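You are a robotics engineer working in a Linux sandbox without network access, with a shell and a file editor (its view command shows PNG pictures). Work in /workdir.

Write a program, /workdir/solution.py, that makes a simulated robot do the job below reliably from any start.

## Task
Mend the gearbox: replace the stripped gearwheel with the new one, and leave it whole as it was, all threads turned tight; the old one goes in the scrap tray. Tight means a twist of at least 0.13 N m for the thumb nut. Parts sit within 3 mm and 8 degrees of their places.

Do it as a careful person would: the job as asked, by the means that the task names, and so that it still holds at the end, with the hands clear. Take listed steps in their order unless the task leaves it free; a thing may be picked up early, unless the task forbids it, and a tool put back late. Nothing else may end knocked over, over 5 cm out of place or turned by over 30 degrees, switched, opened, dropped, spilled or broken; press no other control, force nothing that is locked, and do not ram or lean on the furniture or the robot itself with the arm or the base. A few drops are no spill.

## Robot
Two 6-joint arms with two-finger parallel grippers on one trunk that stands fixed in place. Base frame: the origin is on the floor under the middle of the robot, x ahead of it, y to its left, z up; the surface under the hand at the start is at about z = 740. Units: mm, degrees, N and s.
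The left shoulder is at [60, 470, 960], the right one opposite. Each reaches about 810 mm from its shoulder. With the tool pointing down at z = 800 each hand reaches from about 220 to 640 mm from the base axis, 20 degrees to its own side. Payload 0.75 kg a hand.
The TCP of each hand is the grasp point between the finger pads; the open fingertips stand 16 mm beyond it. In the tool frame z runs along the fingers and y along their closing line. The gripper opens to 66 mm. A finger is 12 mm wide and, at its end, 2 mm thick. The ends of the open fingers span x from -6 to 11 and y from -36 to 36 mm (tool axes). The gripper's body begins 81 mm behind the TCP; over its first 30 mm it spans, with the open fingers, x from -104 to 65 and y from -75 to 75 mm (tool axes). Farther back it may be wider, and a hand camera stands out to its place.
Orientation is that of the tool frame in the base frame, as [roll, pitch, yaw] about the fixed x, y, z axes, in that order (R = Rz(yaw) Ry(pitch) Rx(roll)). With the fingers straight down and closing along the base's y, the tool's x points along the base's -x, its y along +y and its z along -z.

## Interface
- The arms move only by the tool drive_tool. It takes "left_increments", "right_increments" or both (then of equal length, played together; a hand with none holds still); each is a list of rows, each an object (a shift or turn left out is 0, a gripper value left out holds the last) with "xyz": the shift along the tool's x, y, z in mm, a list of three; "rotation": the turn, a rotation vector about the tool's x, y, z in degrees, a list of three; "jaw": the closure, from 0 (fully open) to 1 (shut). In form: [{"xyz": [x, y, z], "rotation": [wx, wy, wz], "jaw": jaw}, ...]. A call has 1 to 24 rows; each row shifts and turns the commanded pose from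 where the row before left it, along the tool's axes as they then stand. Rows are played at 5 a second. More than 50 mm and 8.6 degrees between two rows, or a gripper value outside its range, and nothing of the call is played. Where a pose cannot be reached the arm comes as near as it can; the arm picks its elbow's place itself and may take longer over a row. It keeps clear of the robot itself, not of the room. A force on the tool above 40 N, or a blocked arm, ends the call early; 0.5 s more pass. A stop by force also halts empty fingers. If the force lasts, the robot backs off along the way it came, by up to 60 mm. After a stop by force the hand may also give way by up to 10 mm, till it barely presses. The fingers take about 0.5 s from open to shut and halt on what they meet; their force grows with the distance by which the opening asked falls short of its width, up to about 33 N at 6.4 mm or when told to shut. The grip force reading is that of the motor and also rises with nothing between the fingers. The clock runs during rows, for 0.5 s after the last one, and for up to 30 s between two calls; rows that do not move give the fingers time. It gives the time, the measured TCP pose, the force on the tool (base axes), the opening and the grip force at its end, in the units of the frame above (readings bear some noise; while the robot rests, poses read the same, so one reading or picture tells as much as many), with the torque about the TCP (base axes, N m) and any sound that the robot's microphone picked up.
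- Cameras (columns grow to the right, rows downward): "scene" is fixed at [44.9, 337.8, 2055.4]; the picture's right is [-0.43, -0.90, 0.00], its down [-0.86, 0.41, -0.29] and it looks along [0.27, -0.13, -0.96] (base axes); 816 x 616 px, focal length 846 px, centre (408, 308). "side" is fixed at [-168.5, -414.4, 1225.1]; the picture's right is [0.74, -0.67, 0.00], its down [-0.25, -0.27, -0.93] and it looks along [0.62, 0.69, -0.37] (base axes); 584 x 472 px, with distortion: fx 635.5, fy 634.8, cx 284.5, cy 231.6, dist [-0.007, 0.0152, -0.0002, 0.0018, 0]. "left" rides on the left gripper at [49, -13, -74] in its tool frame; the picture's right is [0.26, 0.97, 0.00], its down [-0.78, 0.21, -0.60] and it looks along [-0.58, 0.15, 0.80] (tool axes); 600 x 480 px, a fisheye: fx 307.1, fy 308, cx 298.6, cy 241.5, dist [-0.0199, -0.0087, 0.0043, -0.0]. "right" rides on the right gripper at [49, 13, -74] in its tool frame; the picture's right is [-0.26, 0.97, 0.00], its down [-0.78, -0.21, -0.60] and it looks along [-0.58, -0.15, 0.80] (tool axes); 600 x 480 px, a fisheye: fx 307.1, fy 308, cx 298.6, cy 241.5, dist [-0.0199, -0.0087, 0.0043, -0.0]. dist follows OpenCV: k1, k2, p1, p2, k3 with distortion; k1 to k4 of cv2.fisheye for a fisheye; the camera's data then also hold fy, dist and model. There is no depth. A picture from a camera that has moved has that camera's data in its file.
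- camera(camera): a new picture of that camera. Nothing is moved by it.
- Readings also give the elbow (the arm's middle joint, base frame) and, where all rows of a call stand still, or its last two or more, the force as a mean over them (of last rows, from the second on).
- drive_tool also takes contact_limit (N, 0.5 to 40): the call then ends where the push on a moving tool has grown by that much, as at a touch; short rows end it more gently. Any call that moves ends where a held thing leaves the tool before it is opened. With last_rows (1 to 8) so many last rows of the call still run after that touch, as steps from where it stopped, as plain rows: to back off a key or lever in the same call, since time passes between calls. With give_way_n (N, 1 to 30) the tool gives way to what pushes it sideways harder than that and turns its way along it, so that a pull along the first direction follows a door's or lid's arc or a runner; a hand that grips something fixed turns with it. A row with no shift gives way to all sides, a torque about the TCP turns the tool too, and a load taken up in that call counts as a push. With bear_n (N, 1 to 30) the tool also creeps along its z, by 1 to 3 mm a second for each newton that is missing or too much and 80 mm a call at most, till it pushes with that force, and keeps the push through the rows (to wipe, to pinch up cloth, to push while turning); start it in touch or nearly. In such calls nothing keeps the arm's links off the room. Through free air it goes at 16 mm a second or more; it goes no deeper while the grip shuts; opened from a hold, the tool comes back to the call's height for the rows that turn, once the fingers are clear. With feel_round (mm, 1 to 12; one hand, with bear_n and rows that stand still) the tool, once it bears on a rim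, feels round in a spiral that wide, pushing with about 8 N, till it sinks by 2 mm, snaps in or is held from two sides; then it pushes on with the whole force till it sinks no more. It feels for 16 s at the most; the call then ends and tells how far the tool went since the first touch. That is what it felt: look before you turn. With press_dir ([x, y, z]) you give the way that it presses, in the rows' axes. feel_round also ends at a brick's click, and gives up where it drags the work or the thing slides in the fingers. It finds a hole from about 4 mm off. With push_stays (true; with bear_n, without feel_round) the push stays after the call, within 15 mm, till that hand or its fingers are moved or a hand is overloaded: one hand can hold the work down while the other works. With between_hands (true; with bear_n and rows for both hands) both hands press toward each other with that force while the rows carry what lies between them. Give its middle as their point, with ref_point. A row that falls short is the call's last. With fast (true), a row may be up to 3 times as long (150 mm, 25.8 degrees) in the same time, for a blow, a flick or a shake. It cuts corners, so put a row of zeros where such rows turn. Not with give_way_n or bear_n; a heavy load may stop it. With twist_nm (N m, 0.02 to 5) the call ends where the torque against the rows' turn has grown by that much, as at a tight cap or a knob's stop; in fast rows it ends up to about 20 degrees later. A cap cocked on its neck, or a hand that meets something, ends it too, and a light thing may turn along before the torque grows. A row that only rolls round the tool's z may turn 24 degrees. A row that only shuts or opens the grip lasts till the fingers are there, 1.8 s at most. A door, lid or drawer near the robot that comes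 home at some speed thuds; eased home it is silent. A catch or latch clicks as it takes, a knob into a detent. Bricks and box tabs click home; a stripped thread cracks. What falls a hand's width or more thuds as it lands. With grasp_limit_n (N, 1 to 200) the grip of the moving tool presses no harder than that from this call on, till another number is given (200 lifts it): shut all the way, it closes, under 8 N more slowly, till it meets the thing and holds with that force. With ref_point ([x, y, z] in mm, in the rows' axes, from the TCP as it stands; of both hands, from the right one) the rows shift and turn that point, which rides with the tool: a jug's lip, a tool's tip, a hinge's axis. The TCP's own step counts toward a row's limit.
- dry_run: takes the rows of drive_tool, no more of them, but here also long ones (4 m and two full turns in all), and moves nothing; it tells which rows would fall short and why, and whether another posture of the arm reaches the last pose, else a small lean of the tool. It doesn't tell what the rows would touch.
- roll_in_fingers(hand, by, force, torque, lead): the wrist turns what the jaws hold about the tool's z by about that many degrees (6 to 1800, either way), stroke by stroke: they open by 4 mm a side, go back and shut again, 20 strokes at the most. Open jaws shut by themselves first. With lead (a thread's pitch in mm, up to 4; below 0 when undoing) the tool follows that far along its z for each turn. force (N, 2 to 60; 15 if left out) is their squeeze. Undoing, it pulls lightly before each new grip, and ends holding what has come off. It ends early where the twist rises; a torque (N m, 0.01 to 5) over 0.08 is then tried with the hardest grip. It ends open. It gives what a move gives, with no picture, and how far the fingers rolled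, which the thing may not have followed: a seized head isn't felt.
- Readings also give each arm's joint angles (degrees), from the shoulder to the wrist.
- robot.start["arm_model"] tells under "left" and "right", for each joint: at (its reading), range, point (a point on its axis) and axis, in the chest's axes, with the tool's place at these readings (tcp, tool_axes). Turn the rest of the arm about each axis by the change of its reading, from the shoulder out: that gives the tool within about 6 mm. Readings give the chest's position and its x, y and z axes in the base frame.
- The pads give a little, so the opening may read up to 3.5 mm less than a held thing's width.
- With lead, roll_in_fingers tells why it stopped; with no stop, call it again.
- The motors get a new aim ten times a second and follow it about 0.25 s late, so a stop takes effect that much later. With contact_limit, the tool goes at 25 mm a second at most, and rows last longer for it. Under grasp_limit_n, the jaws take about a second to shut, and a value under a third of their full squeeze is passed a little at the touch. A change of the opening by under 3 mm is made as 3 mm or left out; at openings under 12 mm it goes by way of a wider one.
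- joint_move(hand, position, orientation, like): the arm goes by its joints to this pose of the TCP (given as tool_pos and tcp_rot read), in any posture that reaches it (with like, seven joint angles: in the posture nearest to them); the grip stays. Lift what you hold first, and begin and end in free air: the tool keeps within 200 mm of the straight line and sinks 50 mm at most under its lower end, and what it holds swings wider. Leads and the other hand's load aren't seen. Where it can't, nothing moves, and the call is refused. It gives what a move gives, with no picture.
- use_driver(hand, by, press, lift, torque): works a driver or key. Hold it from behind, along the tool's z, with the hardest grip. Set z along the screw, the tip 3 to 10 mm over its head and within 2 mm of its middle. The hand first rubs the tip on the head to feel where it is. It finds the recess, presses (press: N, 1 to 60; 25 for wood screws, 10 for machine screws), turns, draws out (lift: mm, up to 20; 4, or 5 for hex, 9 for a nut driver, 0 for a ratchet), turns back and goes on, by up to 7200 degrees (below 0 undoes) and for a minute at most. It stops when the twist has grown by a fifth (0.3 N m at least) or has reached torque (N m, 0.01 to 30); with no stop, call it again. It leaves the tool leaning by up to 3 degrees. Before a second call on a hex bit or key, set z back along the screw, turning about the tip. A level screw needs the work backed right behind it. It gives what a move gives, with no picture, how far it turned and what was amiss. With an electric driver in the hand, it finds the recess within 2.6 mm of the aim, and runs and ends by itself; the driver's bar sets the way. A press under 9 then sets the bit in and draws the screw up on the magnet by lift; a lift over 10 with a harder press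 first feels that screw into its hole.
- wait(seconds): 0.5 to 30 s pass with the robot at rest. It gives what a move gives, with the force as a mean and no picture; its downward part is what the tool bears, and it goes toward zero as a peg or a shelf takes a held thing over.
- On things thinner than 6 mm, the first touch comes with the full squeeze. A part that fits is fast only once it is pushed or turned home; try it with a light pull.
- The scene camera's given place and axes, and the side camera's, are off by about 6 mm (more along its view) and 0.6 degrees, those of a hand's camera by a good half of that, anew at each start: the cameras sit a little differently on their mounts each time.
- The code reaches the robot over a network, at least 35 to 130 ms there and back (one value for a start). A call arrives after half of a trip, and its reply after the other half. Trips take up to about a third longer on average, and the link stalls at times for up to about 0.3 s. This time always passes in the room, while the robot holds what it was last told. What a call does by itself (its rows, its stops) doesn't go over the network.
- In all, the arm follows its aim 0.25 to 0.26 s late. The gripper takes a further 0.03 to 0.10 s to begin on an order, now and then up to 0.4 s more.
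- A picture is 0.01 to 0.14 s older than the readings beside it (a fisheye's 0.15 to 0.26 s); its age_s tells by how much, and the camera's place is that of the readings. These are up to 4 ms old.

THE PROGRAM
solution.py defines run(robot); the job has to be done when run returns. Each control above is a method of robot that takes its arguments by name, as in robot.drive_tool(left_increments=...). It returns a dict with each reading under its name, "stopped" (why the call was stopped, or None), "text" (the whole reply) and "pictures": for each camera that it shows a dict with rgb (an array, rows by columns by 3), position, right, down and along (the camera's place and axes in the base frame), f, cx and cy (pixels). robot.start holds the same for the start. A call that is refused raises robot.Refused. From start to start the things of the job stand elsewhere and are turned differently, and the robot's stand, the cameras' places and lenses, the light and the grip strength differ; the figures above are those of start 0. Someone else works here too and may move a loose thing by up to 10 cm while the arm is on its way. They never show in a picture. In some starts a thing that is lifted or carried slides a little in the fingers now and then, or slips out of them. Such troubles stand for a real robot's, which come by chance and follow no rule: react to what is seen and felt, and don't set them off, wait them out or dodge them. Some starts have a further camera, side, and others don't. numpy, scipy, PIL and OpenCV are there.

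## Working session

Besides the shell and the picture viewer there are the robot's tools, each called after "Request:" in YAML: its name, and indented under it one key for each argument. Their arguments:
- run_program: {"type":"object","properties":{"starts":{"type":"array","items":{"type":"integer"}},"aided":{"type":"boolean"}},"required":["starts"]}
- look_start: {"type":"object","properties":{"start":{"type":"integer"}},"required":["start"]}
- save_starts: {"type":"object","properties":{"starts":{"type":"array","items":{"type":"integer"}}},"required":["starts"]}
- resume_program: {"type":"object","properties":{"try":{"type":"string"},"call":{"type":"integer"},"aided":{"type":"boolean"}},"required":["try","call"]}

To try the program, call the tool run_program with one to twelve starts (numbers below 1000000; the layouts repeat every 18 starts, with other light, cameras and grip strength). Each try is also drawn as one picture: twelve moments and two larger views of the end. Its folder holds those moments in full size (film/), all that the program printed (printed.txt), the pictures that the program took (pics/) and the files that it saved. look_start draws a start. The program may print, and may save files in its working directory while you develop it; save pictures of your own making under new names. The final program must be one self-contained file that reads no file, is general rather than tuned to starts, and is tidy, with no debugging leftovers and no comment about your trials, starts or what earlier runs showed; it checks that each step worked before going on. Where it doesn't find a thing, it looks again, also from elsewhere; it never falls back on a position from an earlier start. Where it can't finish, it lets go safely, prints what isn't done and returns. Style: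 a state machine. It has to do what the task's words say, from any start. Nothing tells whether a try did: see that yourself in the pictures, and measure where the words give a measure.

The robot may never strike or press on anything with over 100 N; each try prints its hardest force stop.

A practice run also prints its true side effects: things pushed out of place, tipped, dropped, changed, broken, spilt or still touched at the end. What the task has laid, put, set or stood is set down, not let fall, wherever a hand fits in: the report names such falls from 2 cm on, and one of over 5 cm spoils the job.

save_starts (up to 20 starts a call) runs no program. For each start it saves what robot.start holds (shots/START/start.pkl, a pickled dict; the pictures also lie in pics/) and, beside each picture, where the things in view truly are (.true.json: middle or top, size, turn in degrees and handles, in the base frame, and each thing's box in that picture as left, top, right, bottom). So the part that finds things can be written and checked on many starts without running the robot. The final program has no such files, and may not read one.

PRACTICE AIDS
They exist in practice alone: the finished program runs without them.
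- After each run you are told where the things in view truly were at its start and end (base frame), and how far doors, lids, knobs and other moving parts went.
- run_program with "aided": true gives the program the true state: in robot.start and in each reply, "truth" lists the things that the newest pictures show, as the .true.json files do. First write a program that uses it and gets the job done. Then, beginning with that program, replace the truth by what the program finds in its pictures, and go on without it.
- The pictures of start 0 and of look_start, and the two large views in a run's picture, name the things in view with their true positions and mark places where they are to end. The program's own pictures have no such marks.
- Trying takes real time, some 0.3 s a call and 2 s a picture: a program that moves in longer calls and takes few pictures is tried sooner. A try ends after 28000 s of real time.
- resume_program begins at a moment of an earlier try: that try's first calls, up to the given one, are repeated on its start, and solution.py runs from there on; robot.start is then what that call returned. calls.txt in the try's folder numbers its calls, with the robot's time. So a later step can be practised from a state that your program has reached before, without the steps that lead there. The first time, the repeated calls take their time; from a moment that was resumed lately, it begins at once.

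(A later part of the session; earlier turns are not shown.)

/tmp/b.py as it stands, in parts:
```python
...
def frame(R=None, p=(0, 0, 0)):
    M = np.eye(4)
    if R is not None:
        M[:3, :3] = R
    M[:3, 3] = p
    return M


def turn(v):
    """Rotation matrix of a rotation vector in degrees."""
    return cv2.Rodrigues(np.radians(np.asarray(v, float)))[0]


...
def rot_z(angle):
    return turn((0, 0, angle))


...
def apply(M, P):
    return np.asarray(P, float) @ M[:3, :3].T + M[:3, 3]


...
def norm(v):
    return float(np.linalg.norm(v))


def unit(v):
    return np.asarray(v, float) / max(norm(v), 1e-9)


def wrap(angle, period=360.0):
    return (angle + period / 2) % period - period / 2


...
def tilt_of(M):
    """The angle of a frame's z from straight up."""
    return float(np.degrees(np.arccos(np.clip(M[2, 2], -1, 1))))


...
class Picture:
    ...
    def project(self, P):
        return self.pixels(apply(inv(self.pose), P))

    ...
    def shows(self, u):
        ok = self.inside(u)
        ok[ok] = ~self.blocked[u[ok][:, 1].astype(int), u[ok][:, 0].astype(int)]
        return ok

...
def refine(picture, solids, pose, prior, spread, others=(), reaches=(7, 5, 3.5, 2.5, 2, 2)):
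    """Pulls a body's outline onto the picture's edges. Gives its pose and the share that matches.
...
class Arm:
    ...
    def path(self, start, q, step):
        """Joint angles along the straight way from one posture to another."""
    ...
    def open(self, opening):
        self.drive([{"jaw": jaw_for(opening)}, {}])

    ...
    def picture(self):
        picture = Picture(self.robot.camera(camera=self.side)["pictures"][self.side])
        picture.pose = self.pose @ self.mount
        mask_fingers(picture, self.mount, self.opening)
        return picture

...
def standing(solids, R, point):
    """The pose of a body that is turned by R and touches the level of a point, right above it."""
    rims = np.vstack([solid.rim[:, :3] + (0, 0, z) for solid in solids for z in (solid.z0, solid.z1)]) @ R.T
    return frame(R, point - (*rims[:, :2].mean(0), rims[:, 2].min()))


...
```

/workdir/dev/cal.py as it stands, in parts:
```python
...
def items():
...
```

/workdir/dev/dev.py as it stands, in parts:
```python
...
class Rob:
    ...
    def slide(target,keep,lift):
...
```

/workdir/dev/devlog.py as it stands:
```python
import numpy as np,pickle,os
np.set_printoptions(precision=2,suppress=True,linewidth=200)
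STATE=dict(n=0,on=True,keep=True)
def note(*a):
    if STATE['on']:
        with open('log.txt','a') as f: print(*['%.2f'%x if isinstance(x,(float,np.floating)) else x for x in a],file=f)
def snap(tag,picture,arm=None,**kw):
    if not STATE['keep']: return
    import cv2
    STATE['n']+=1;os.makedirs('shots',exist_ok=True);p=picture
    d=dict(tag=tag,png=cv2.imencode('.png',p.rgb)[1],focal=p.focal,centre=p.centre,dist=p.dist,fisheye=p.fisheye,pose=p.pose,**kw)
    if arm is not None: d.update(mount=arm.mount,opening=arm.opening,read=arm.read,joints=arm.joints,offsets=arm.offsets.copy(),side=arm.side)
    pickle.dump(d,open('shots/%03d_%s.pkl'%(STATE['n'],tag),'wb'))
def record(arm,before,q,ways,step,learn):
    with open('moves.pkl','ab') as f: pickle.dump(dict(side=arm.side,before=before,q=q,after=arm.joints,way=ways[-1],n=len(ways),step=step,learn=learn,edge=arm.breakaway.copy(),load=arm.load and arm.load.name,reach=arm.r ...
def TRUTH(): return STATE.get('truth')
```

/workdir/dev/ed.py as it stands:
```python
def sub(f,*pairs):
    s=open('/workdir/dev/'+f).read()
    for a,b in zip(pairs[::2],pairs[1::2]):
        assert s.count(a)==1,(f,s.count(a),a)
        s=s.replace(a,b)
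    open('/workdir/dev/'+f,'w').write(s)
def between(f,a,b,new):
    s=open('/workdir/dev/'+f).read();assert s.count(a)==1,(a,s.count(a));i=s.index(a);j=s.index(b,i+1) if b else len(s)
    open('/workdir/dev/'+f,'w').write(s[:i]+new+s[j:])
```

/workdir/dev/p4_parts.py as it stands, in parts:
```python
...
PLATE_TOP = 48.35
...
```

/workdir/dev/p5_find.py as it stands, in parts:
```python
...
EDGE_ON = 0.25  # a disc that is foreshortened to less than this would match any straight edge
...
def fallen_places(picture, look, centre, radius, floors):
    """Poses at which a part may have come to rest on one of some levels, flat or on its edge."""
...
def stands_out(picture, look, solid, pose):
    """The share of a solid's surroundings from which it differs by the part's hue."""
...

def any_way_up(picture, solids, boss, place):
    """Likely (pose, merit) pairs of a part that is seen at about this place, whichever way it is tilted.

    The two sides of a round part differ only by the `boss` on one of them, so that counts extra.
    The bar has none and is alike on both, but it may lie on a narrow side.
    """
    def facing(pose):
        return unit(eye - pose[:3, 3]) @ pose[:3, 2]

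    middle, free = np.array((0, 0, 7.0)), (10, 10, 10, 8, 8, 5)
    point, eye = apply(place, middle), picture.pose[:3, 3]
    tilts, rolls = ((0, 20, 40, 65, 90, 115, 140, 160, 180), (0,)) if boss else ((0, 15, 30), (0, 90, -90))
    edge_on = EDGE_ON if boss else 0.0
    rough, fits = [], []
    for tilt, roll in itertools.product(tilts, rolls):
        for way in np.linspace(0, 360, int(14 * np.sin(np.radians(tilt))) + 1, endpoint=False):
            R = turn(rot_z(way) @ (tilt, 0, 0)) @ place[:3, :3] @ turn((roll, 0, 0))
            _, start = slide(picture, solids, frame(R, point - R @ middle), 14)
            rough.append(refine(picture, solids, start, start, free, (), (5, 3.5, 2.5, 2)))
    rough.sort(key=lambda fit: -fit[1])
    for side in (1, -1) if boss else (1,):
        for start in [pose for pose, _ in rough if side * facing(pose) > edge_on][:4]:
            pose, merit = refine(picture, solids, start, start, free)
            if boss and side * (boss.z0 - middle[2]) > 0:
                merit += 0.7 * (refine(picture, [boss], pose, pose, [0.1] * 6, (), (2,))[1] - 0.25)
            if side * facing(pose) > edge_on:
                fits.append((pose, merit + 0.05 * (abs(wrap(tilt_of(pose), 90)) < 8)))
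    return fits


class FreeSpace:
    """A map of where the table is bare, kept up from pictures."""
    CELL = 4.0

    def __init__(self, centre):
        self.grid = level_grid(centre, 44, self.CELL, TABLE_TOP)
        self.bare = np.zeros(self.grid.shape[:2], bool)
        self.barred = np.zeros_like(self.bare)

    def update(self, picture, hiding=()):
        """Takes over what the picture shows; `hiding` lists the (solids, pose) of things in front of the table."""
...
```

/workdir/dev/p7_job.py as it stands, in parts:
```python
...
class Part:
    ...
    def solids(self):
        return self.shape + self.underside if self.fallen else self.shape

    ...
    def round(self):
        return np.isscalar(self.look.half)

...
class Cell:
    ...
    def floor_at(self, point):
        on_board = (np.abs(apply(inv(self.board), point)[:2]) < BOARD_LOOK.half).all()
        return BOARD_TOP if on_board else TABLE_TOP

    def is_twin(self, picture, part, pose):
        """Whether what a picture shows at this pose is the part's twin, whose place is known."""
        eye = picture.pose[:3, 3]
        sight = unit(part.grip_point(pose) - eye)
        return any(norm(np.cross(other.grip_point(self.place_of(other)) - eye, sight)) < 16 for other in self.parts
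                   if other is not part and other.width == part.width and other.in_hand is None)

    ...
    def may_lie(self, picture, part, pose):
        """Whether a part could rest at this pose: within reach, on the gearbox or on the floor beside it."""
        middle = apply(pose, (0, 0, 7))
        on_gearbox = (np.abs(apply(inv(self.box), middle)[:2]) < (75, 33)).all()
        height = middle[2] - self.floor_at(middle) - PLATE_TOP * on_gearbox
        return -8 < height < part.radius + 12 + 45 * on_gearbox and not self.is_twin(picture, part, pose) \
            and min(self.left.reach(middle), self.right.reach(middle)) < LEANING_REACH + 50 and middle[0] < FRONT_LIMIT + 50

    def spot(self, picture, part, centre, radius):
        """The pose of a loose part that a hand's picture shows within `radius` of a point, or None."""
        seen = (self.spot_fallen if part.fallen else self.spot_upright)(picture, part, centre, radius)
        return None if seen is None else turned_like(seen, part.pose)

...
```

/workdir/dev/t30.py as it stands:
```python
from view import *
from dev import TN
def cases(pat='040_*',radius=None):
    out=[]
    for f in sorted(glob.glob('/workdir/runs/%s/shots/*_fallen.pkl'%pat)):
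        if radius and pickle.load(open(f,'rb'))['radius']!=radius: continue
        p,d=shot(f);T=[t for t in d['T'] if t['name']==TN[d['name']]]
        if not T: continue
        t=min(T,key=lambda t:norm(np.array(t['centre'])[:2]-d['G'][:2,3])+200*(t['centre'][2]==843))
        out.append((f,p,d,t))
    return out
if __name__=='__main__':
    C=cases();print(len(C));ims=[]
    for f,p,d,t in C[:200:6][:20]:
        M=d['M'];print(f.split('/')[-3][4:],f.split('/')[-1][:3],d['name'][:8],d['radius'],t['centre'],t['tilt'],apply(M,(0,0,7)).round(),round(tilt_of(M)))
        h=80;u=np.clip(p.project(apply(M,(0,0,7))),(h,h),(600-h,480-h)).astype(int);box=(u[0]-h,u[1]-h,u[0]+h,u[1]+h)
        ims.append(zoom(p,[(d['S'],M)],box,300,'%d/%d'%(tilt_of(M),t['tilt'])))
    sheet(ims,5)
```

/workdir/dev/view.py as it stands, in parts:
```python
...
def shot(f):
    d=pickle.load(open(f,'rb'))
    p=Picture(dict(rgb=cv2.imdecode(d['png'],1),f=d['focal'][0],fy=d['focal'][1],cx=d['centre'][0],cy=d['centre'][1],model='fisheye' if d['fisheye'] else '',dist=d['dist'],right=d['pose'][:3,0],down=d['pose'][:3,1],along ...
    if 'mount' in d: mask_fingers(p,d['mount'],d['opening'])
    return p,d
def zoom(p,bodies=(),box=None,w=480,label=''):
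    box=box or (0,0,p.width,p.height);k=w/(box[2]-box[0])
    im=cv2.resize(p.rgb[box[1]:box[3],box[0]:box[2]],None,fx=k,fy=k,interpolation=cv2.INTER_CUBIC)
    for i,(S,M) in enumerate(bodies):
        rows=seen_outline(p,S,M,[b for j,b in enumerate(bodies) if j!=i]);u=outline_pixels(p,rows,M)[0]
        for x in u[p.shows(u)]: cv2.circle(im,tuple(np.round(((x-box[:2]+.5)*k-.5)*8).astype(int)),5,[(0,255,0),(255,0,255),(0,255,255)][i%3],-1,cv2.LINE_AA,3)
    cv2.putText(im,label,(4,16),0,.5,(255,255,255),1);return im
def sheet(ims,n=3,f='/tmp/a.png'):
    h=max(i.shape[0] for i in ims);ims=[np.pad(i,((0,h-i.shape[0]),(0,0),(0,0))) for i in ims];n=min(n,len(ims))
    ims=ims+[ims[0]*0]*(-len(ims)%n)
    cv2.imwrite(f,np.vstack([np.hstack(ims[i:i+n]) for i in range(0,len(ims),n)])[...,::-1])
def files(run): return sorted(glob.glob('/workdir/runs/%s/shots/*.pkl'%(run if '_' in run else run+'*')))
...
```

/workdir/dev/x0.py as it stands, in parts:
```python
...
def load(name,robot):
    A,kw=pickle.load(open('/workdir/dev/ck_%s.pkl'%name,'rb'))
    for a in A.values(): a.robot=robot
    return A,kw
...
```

```bash
cd /workdir/dev; cat > t39.py <<'E'
from t30 import *
import time,multiprocessing as mp,devlog,os
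devlog.STATE.update(on=False,keep=False);cv2.setNumThreads(1)
def one(f):
    p,d=shot(f);T=[t for t in d['T'] if t['name']=='bearing bar']
    if not T: return None
    t=T[0];run=os.path.dirname(os.path.dirname(f))
    job=pickle.load(open(sorted(glob.glob(run+'/ck_*_RE*.pkl'))[-1],'rb'))[0];job.box=d['box'];c=d['G'][:3,3]
    bar=job.bar;bar.fallen=True;bar.mounted=False;bar.pose=d['G'];t0=time.time()
    if norm((np.array(t['centre'])-c)[:2])>d['radius'] or t['centre'][2]<700 or not p.shows(p.project(np.array(t['centre']))[None])[0]: return None
    M=job.spot(p,bar,c,d['radius']);tt=abs(wrap(t['tilt'],180));kind='flat' if tt<12 else 'lean' if tt<50 else 'side'
    v='MISS' if M is None else 'FALSE' if norm(apply(M,(0,0,5))[:2]-t['centre'][:2])>30 or abs(apply(M,(0,0,5))[2]-t['centre'][2])>12 or abs(abs(wrap(tilt_of(M),180))-tt)>15 else 'ok'
    return (kind,d['radius'],v),f.split('/')[-3],f.split('/')[-1][:3],t['centre'],t['tilt'],M is not None and (apply(M,(0,0,5)).round().tolist(),round(tilt_of(M))),round(time.time()-t0,1)
if __name__=='__main__':
    F=sorted(glob.glob('/workdir/runs/051_*/shots/*_fallen.pkl'))+sorted(glob.glob('/workdir/runs/050_start11/shots/*_fallen.pkl'))[:25]
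    F=[f for f in F if 'start14' not in f and ('start2/' not in f or int(f.split('/')[-1][:3])<70)]
    with mp.Pool(2) as P: R=[r for r in P.map(one,F,1) if r]
    print(sorted(Counter(r[0] for r in R).items()),max(r[-1] for r in R))
    for r in [r for r in R if r[0][2]=='FALSE'][:14]: print(*r)
E
export OMP_NUM_THREADS=1 OPENBLAS_NUM_THREADS=1
python - <<'E'
from ed import *
between('p5_find.py','def any_way_up(','class FreeSpace','''def attitudes(solid):
    """The turns that a fall may give a solid, each with how much it raises its middle."""
    if solid.round:
        return [(turn(rot_z(way) @ (tilt, 0, 0)), 0.0) for tilt in (0, 20, 40, 65, 90, 115, 140, 160, 180)
                for way in np.linspace(0, 360, int(14 * np.sin(np.radians(tilt))) + 1, endpoint=False)]
    return [(turn((0, slope, 0)) @ turn((roll, 0, 0)), rise) for slope in range(-36, 37, 12) for roll in (0, 90, -90)
            for rise in {0.0, solid.half[0] * np.sin(np.radians(abs(slope)))}]


def any_way_up(picture, solids, boss, place):
    """Likely (pose, merit) pairs of a part that is seen at about this place, whichever way it is tilted.

    The two sides of a round part differ only by the `boss` on one of them, so that counts extra. The bar's are alike.
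    """
    def facing(pose):
        return unit(eye - pose[:3, 3]) @ pose[:3, 2]

    middle, free = np.array((0, 0, 7.0)), (10, 10, 10, 8, 8, 5)
    point, eye = apply(place, middle), picture.pose[:3, 3]
    edge_on, rough, fits = EDGE_ON if boss else 0.0, [], []
    for attitude, rise in attitudes(solids[0]):
        R, centre = place[:3, :3] @ attitude, point + rise * (eye - point) / (eye - point)[2]
        _, start = slide(picture, solids, frame(R, centre - R @ middle), 14 if boss else 28)
        rough.append(refine(picture, solids, start, start, free, (), (5, 3.5, 2.5, 2)))
    rough.sort(key=lambda fit: -fit[1])
    for side in (1, -1) if boss else (1,):
        for start in [pose for pose, _ in rough if side * facing(pose) > edge_on][:4 if boss else 10]:
            pose, merit = refine(picture, solids, start, start, free)
            if boss and side * (boss.z0 - middle[2]) > 0:
                merit += 0.7 * (refine(picture, [boss], pose, pose, [0.1] * 6, (), (2,))[1] - 0.25)
            if side * facing(pose) > edge_on:
                fits.append((pose, merit + 0.05 * (abs(wrap(tilt_of(pose), 90)) < 8)))
    return fits


''')
sub('p7_job.py','''        height = middle[2] - self.floor_at(middle) - PLATE_TOP * on_gearbox
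        return -8 < height < part.radius + 12 + 45 * on_gearbox and not self.is_twin(picture, part, pose) \\
''','''        height = middle[2] - self.floor_at(middle) - PLATE_TOP * on_gearbox
        highest = part.radius + 57 if on_gearbox else apply(standing(part.shape, pose[:3, :3], np.zeros(3)), (0, 0, 7))[2] + 18
        return -8 < height < highest and not self.is_twin(picture, part, pose) \\
''')
E
timeout 570 python t39.py
```

```text
[(('flat', 40, 'MISS'), 7), (('flat', 40, 'ok'), 22), (('flat', 220, 'FALSE'), 3), (('flat', 220, 'MISS'), 3), (('flat', 220, 'ok'), 25), (('lean', 40, 'FALSE'), 3), (('lean', 40, 'MISS'), 37), (('lean', 40, 'ok'), 3), (('lean', 220, 'FALSE'), 7), (('lean', 220, 'MISS'), 11), (('lean', 220, 'ok'), 15), (('side', 40, 'MISS'), 4), (('side', 40, 'ok'), 11), (('side', 220, 'FALSE'), 11), (('side', 220, 'MISS'), 11), (('side', 220, 'ok'), 5)] 5.7
('lean', 220, 'FALSE') 051_start11 062 [325.0, 165.0, 778.0] 28 ([370.0, 93.0, 791.0], 97) 2.7
('lean', 220, 'FALSE') 051_start11 074 [325.0, 165.0, 778.0] 28 ([369.0, 145.0, 787.0], 100) 3.6
('lean', 220, 'FALSE') 051_start11 087 [325.0, 165.0, 778.0] 28 ([389.0, 85.0, 810.0], 97) 3.2
('flat', 220, 'FALSE') 051_start11 122 [315.0, 159.0, 756.0] 9 ([297.0, -62.0, 807.0], 88) 3.6
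('side', 220, 'FALSE') 051_start17 142 [381.0, 206.0, 760.0] 90 ([390.0, 209.0, 762.0], 108) 1.8
('side', 220, 'FALSE') 051_start17 154 [382.0, 203.0, 760.0] 90 ([390.0, 196.0, 744.0], 97) 1.4
('side', 220, 'FALSE') 051_start17 165 [381.0, 193.0, 760.0] 90 ([389.0, 185.0, 746.0], 100) 1.3
('flat', 220, 'FALSE') 051_start3 061 [370.0, 268.0, 745.0] 180 ([390.0, 284.0, 811.0], 96) 2.1
('lean', 220, 'FALSE') 051_start3 078 [311.0, 194.0, 776.0] 26 ([318.0, 179.0, 757.0], 98) 2.1
('flat', 220, 'FALSE') 051_start7 051 [418.0, 216.0, 754.0] 0 ([346.0, 138.0, 847.0], 85) 3.4
('lean', 40, 'FALSE') 051_start7 107 [364.0, 204.0, 782.0] 25 ([379.0, 233.0, 764.0], 92) 1.5
('lean', 220, 'FALSE') 051_start7 109 [364.0, 204.0, 782.0] 25 ([365.0, 202.0, 767.0], 14) 3.7
('lean', 220, 'FALSE') 051_start7 118 [364.0, 204.0, 782.0] 25 ([366.0, 202.0, 768.0], 16) 3.3
('lean', 220, 'FALSE') 051_start7 119 [364.0, 204.0, 782.0] 25 ([358.0, 205.0, 765.0], 89) 3.6
```

```bash
cd /workdir/dev; python - <<'E'
from t30 import *
import devlog
devlog.STATE.update(on=False,keep=False)
ims=[]
for r,a,b in (('051_start7',85,130),('051_start11',58,100),('051_start3',75,85)):
    job=pickle.load(open(sorted(glob.glob('/workdir/runs/'+r+'/ck_*_RE*.pkl'))[-1],'rb'))[0];n=0
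    for f in files(r)[a:b]:
        if 'fallen' not in f: continue
        p,d=shot(f);T=[t for t in d['T'] if t['name']=='bearing bar']
        if not T or d['radius']!=40 or not 15<T[0]['tilt']<50: continue
        c=d['G'][:3,3]
        if norm((np.array(T[0]['centre'])-c)[:2])>25: continue
        n+=1
        if n%2==0 or n>6: continue
        job.box=d['box'];bar=job.bar;bar.fallen=True;bar.mounted=False;bar.pose=d['G']
        P=fallen_places(p,bar.look,c,40,job.floor_at(c)+np.array((0,PLATE_TOP,BAR_SEAT)))
        fits=sorted([x for q in P[:3] for x in any_way_up(p,bar.solids,None,q)],key=lambda x:-x[1])
        print(r,f[-14:-11],T[0]['centre'],[q[:3,3].round() for q in P[:3]],[(round(s,2),apply(M,(0,0,5)).round(),round(tilt_of(M)),round(stands_out(p,bar.look,bar.shape[0],M),2)) for M,s in fits[:2]])
        ims.append(zoom(p,[(bar.solids,fits[0][0])] if fits else (),w=400,label=r[4:]+f[-15:-11]))
sheet(ims[:8],4)
E
```

```text
051_start7 090 [364.0, 204.0, 782.0] [array([359., 203., 797.]), array([367., 201., 749.]), array([357., 169., 749.])] [(0.72, array([361., 230., 851.]), 85, 0.25), (0.72, array([342., 150., 758.]), 95, 0.65)]
051_start7 092 [364.0, 204.0, 782.0] [array([357., 209., 749.]), array([373., 209., 797.])] [(0.78, array([339., 218., 757.]), 111, 0.1), (0.78, array([347., 217., 778.]), 111, 0.08)]
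051_start7 113 [364.0, 204.0, 782.0] [array([366., 200., 749.]), array([358., 204., 797.]), array([360., 180., 749.])] [(0.67, array([358., 205., 757.]), 95, 0.61), (0.67, array([356., 193., 763.]), 93, 0.59)]
051_start11 066 [325.0, 165.0, 778.0] [array([336., 160., 749.]), array([358., 160., 797.]), array([344., 178., 797.])] [(0.77, array([325., 143., 759.]), 113, 0.17), (0.5, array([334., 158., 755.]), 13, 0.81)]
051_start11 068 [325.0, 165.0, 778.0] [array([336., 156., 749.]), array([344., 184., 797.])] [(0.65, array([324., 145., 764.]), 118, 0.17), (0.5, array([335., 155., 757.]), 1, 0.94)]
051_start11 092 [325.0, 165.0, 778.0] [array([349., 174., 749.]), array([371., 162., 749.]), array([331., 164., 797.])] [(0.74, array([376., 176., 767.]), 113, 0.09), (0.68, array([353., 162., 756.]), 106, 0.69)]
051_start3 082 [311.0, 194.0, 776.0] [array([327., 186., 749.]), array([315., 178., 797.]), array([315., 200., 797.])] [(0.81, array([323., 195., 776.]), 26, 1.0), (0.76, array([317., 186., 775.]), 100, 0.73)]
```

View /tmp/a.png

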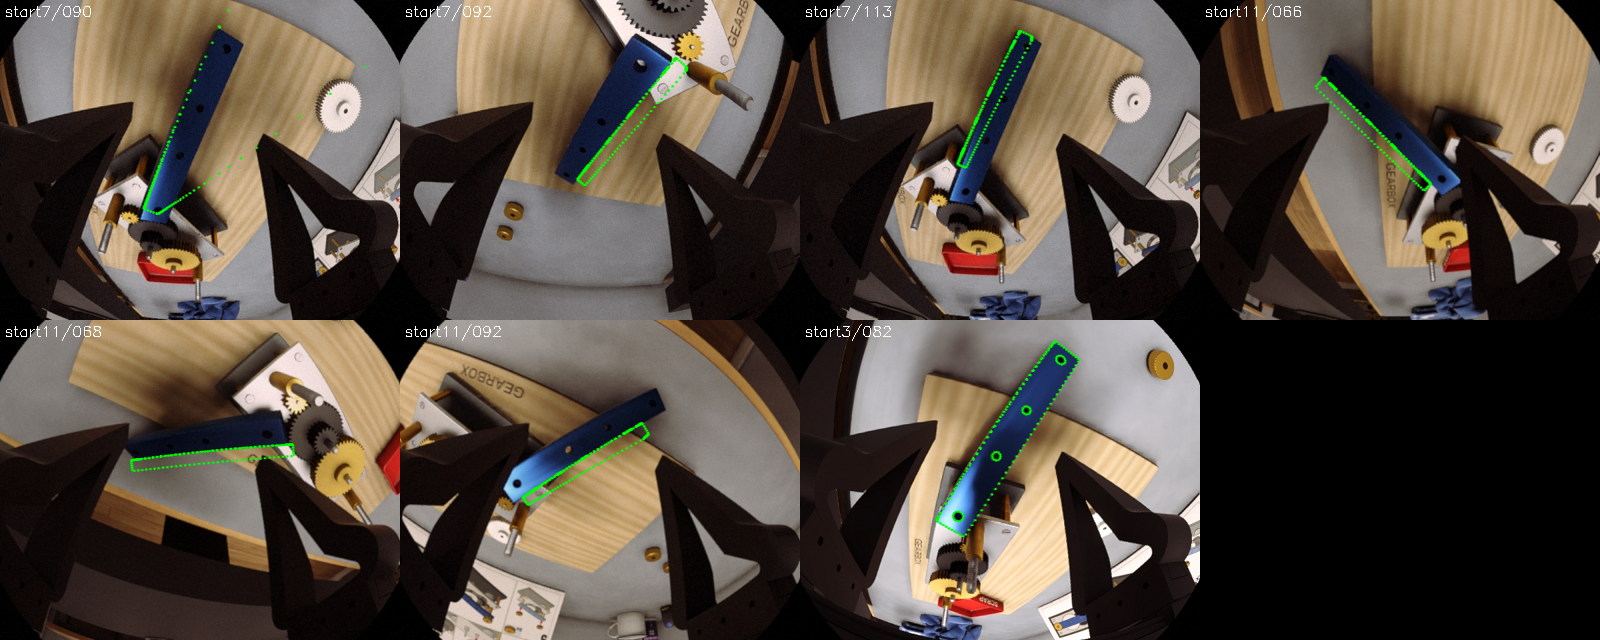

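```bash
cd /workdir/dev; ls; ls old; for f in p*.py; do diff -q $f old/v050/$f; done; wc -l p*.py
```

```text
P.pkl
__pycache__
build.py
cal.py
cal2.py
cand_046.py
cand_048.py
ck_bar.pkl
ck_gear.pkl
ck_gearon.pkl
ck_n0.pkl
ck_n1.pkl
ck_new.pkl
ck_nuton.pkl
ck_pin.pkl
ck_u6.pkl
ck_u9.pkl
dev.py
devlog.py
ed.py
fing.pkl
good_033.py
k0.py
mont.py
old
p1_geom.py
p2_vision.py
p3_arm.py
p4_parts.py
p5_find.py
p6_hand.py
p7_job.py
p8_states.py
pick.py
stub.py
summ.py
t1.py
t10.py
t11.py
t12.py
t13.py
t14.py
t15.py
t16.py
t17.py
t18.py
t19.py
t2.py
t20.py
t21.py
t22.py
t23.py
t24.py
t25.py
t26.py
t27.py
t28.py
t29.py
t3.py
t30.py
t31.py
t32.py
t33.py
t34.py
t35.py
t36.py
t37.py
t38.py
t39.py
t4.py
t5.py
t6.py
t7.py
t8.py
t9.py
v0.py
v1.py
view.py
x0.py
p1_geom.py
p2_vision.py
p3_arm.py
p4_parts.py
p5_find.py
v037
v043
v045
v048
v050
x0.py
Files p5_find.py and old/v050/p5_find.py differ
Files p7_job.py and old/v050/p7_job.py differ
   100 p1_geom.py
   333 p2_vision.py
   284 p3_arm.py
    57 p4_parts.py
   168 p5_find.py
    67 p6_hand.py
   702 p7_job.py
   383 p8_states.py
    10 pick.py
  2104 totaldiff: old/v050/pick.py: No such file or directory
```

```bash
cd /workdir/dev; diff old/v050/p5_find.py p5_find.py; diff old/v050/p7_job.py p7_job.py
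```

```text
101a102,110
> def attitudes(solid):
>     """The turns that a fall may give a solid, each with how much it raises its middle."""
>     if solid.round:
>         return [(turn(rot_z(way) @ (tilt, 0, 0)), 0.0) for tilt in (0, 20, 40, 65, 90, 115, 140, 160, 180)
>                 for way in np.linspace(0, 360, int(14 * np.sin(np.radians(tilt))) + 1, endpoint=False)]
>     return [(turn((0, slope, 0)) @ turn((roll, 0, 0)), rise) for slope in range(-36, 37, 12) for roll in (0, 90, -90)
>             for rise in {0.0, solid.half[0] * np.sin(np.radians(abs(slope)))}]
> 
> 
105c114
<     The two sides of a round part differ only by the `boss` on one of them, so that counts extra.
---
>     The two sides of a round part differ only by the `boss` on one of them, so that counts extra. The bar's are alike.
112,117c121,125
<     rough, fits = [], []
<     for tilt in (0, 20, 40, 65, 90, 115, 140, 160, 180) if boss else (0, 15, 30):
<         for way in np.linspace(0, 360, int(14 * np.sin(np.radians(tilt))) + 1, endpoint=False):
<             R = turn(rot_z(way) @ (tilt, 0, 0)) @ place[:3, :3]
<             _, start = slide(picture, solids, frame(R, point - R @ middle), 14)
<             rough.append(refine(picture, solids, start, start, free, (), (5, 3.5, 2.5, 2)))
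---
>     edge_on, rough, fits = EDGE_ON if boss else 0.0, [], []
>     for attitude, rise in attitudes(solids[0]):
>         R, centre = place[:3, :3] @ attitude, point + rise * (eye - point) / (eye - point)[2]
>         _, start = slide(picture, solids, frame(R, centre - R @ middle), 14 if boss else 28)
>         rough.append(refine(picture, solids, start, start, free, (), (5, 3.5, 2.5, 2)))
119,120c127,128
<     for side in (1, -1):
<         for start in [pose for pose, _ in rough if side * facing(pose) > EDGE_ON][:4]:
---
>     for side in (1, -1) if boss else (1,):
>         for start in [pose for pose, _ in rough if side * facing(pose) > edge_on][:4 if boss else 10]:
124c132
<             if side * facing(pose) > EDGE_ON:
---
>             if side * facing(pose) > edge_on:
348c348,349
<         return -8 < height < part.radius + 12 + 45 * on_gearbox and not self.is_twin(picture, part, pose) \
---
>         highest = part.radius + 57 if on_gearbox else apply(standing(part.shape, pose[:3, :3], np.zeros(3)), (0, 0, 7))[2] + 18
>         return -8 < height < highest and not self.is_twin(picture, part, pose) \
387c388
<         return seen if merit > GOOD_FIT + (0.25 if 45 < tilt_of(seen) < 135 else 0.1) else None
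---
>         return seen if merit > GOOD_FIT + (0.25 if part.round and 45 < tilt_of(seen) < 135 else 0.1) else None
427c428
<                 if tilt_of(inv(before) @ seen) < 15:
---
>                 if abs(wrap(tilt_of(inv(before) @ seen), 360 if part.round else 180)) < 15:
520a522,524
>         elif not part.round and abs(part.pose[2, 1]) > 0.6:
>             self.topple(arm, part)
>             raise Trouble(f"the {part.name} lay on its narrow side")
521a526,538
> 
>     def topple(self, arm, part):
>         """Tips the bar onto a broad side, by a push of the shut fingers against its upper edge."""
>         def pushing(distance, side, yaw, lean):
>             return grasp_pose(point + distance * side * unit(part.pose[:3, 2] * (1, 1, 0)), yaw, lean)
> 
>         point = part.grip_point(part.pose) + (0, 0, 5)
>         push = min(itertools.product((1, -1), self.yaws_for(arm, part, part.pose), LEANS),
>                    key=lambda push: sum(self.awkwardness(arm, pushing(far, *push), 0, part) for far in (-25, 15, 45)))
>         note("   TOPPLE", push, point)
>         self.travel(arm, raised(pushing(-25, *push), 50), opening=0)
>         arm.move(pushing(-25, *push), step=8)
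>         arm.move(pushing(15, *push), step=4, learn=False)
```

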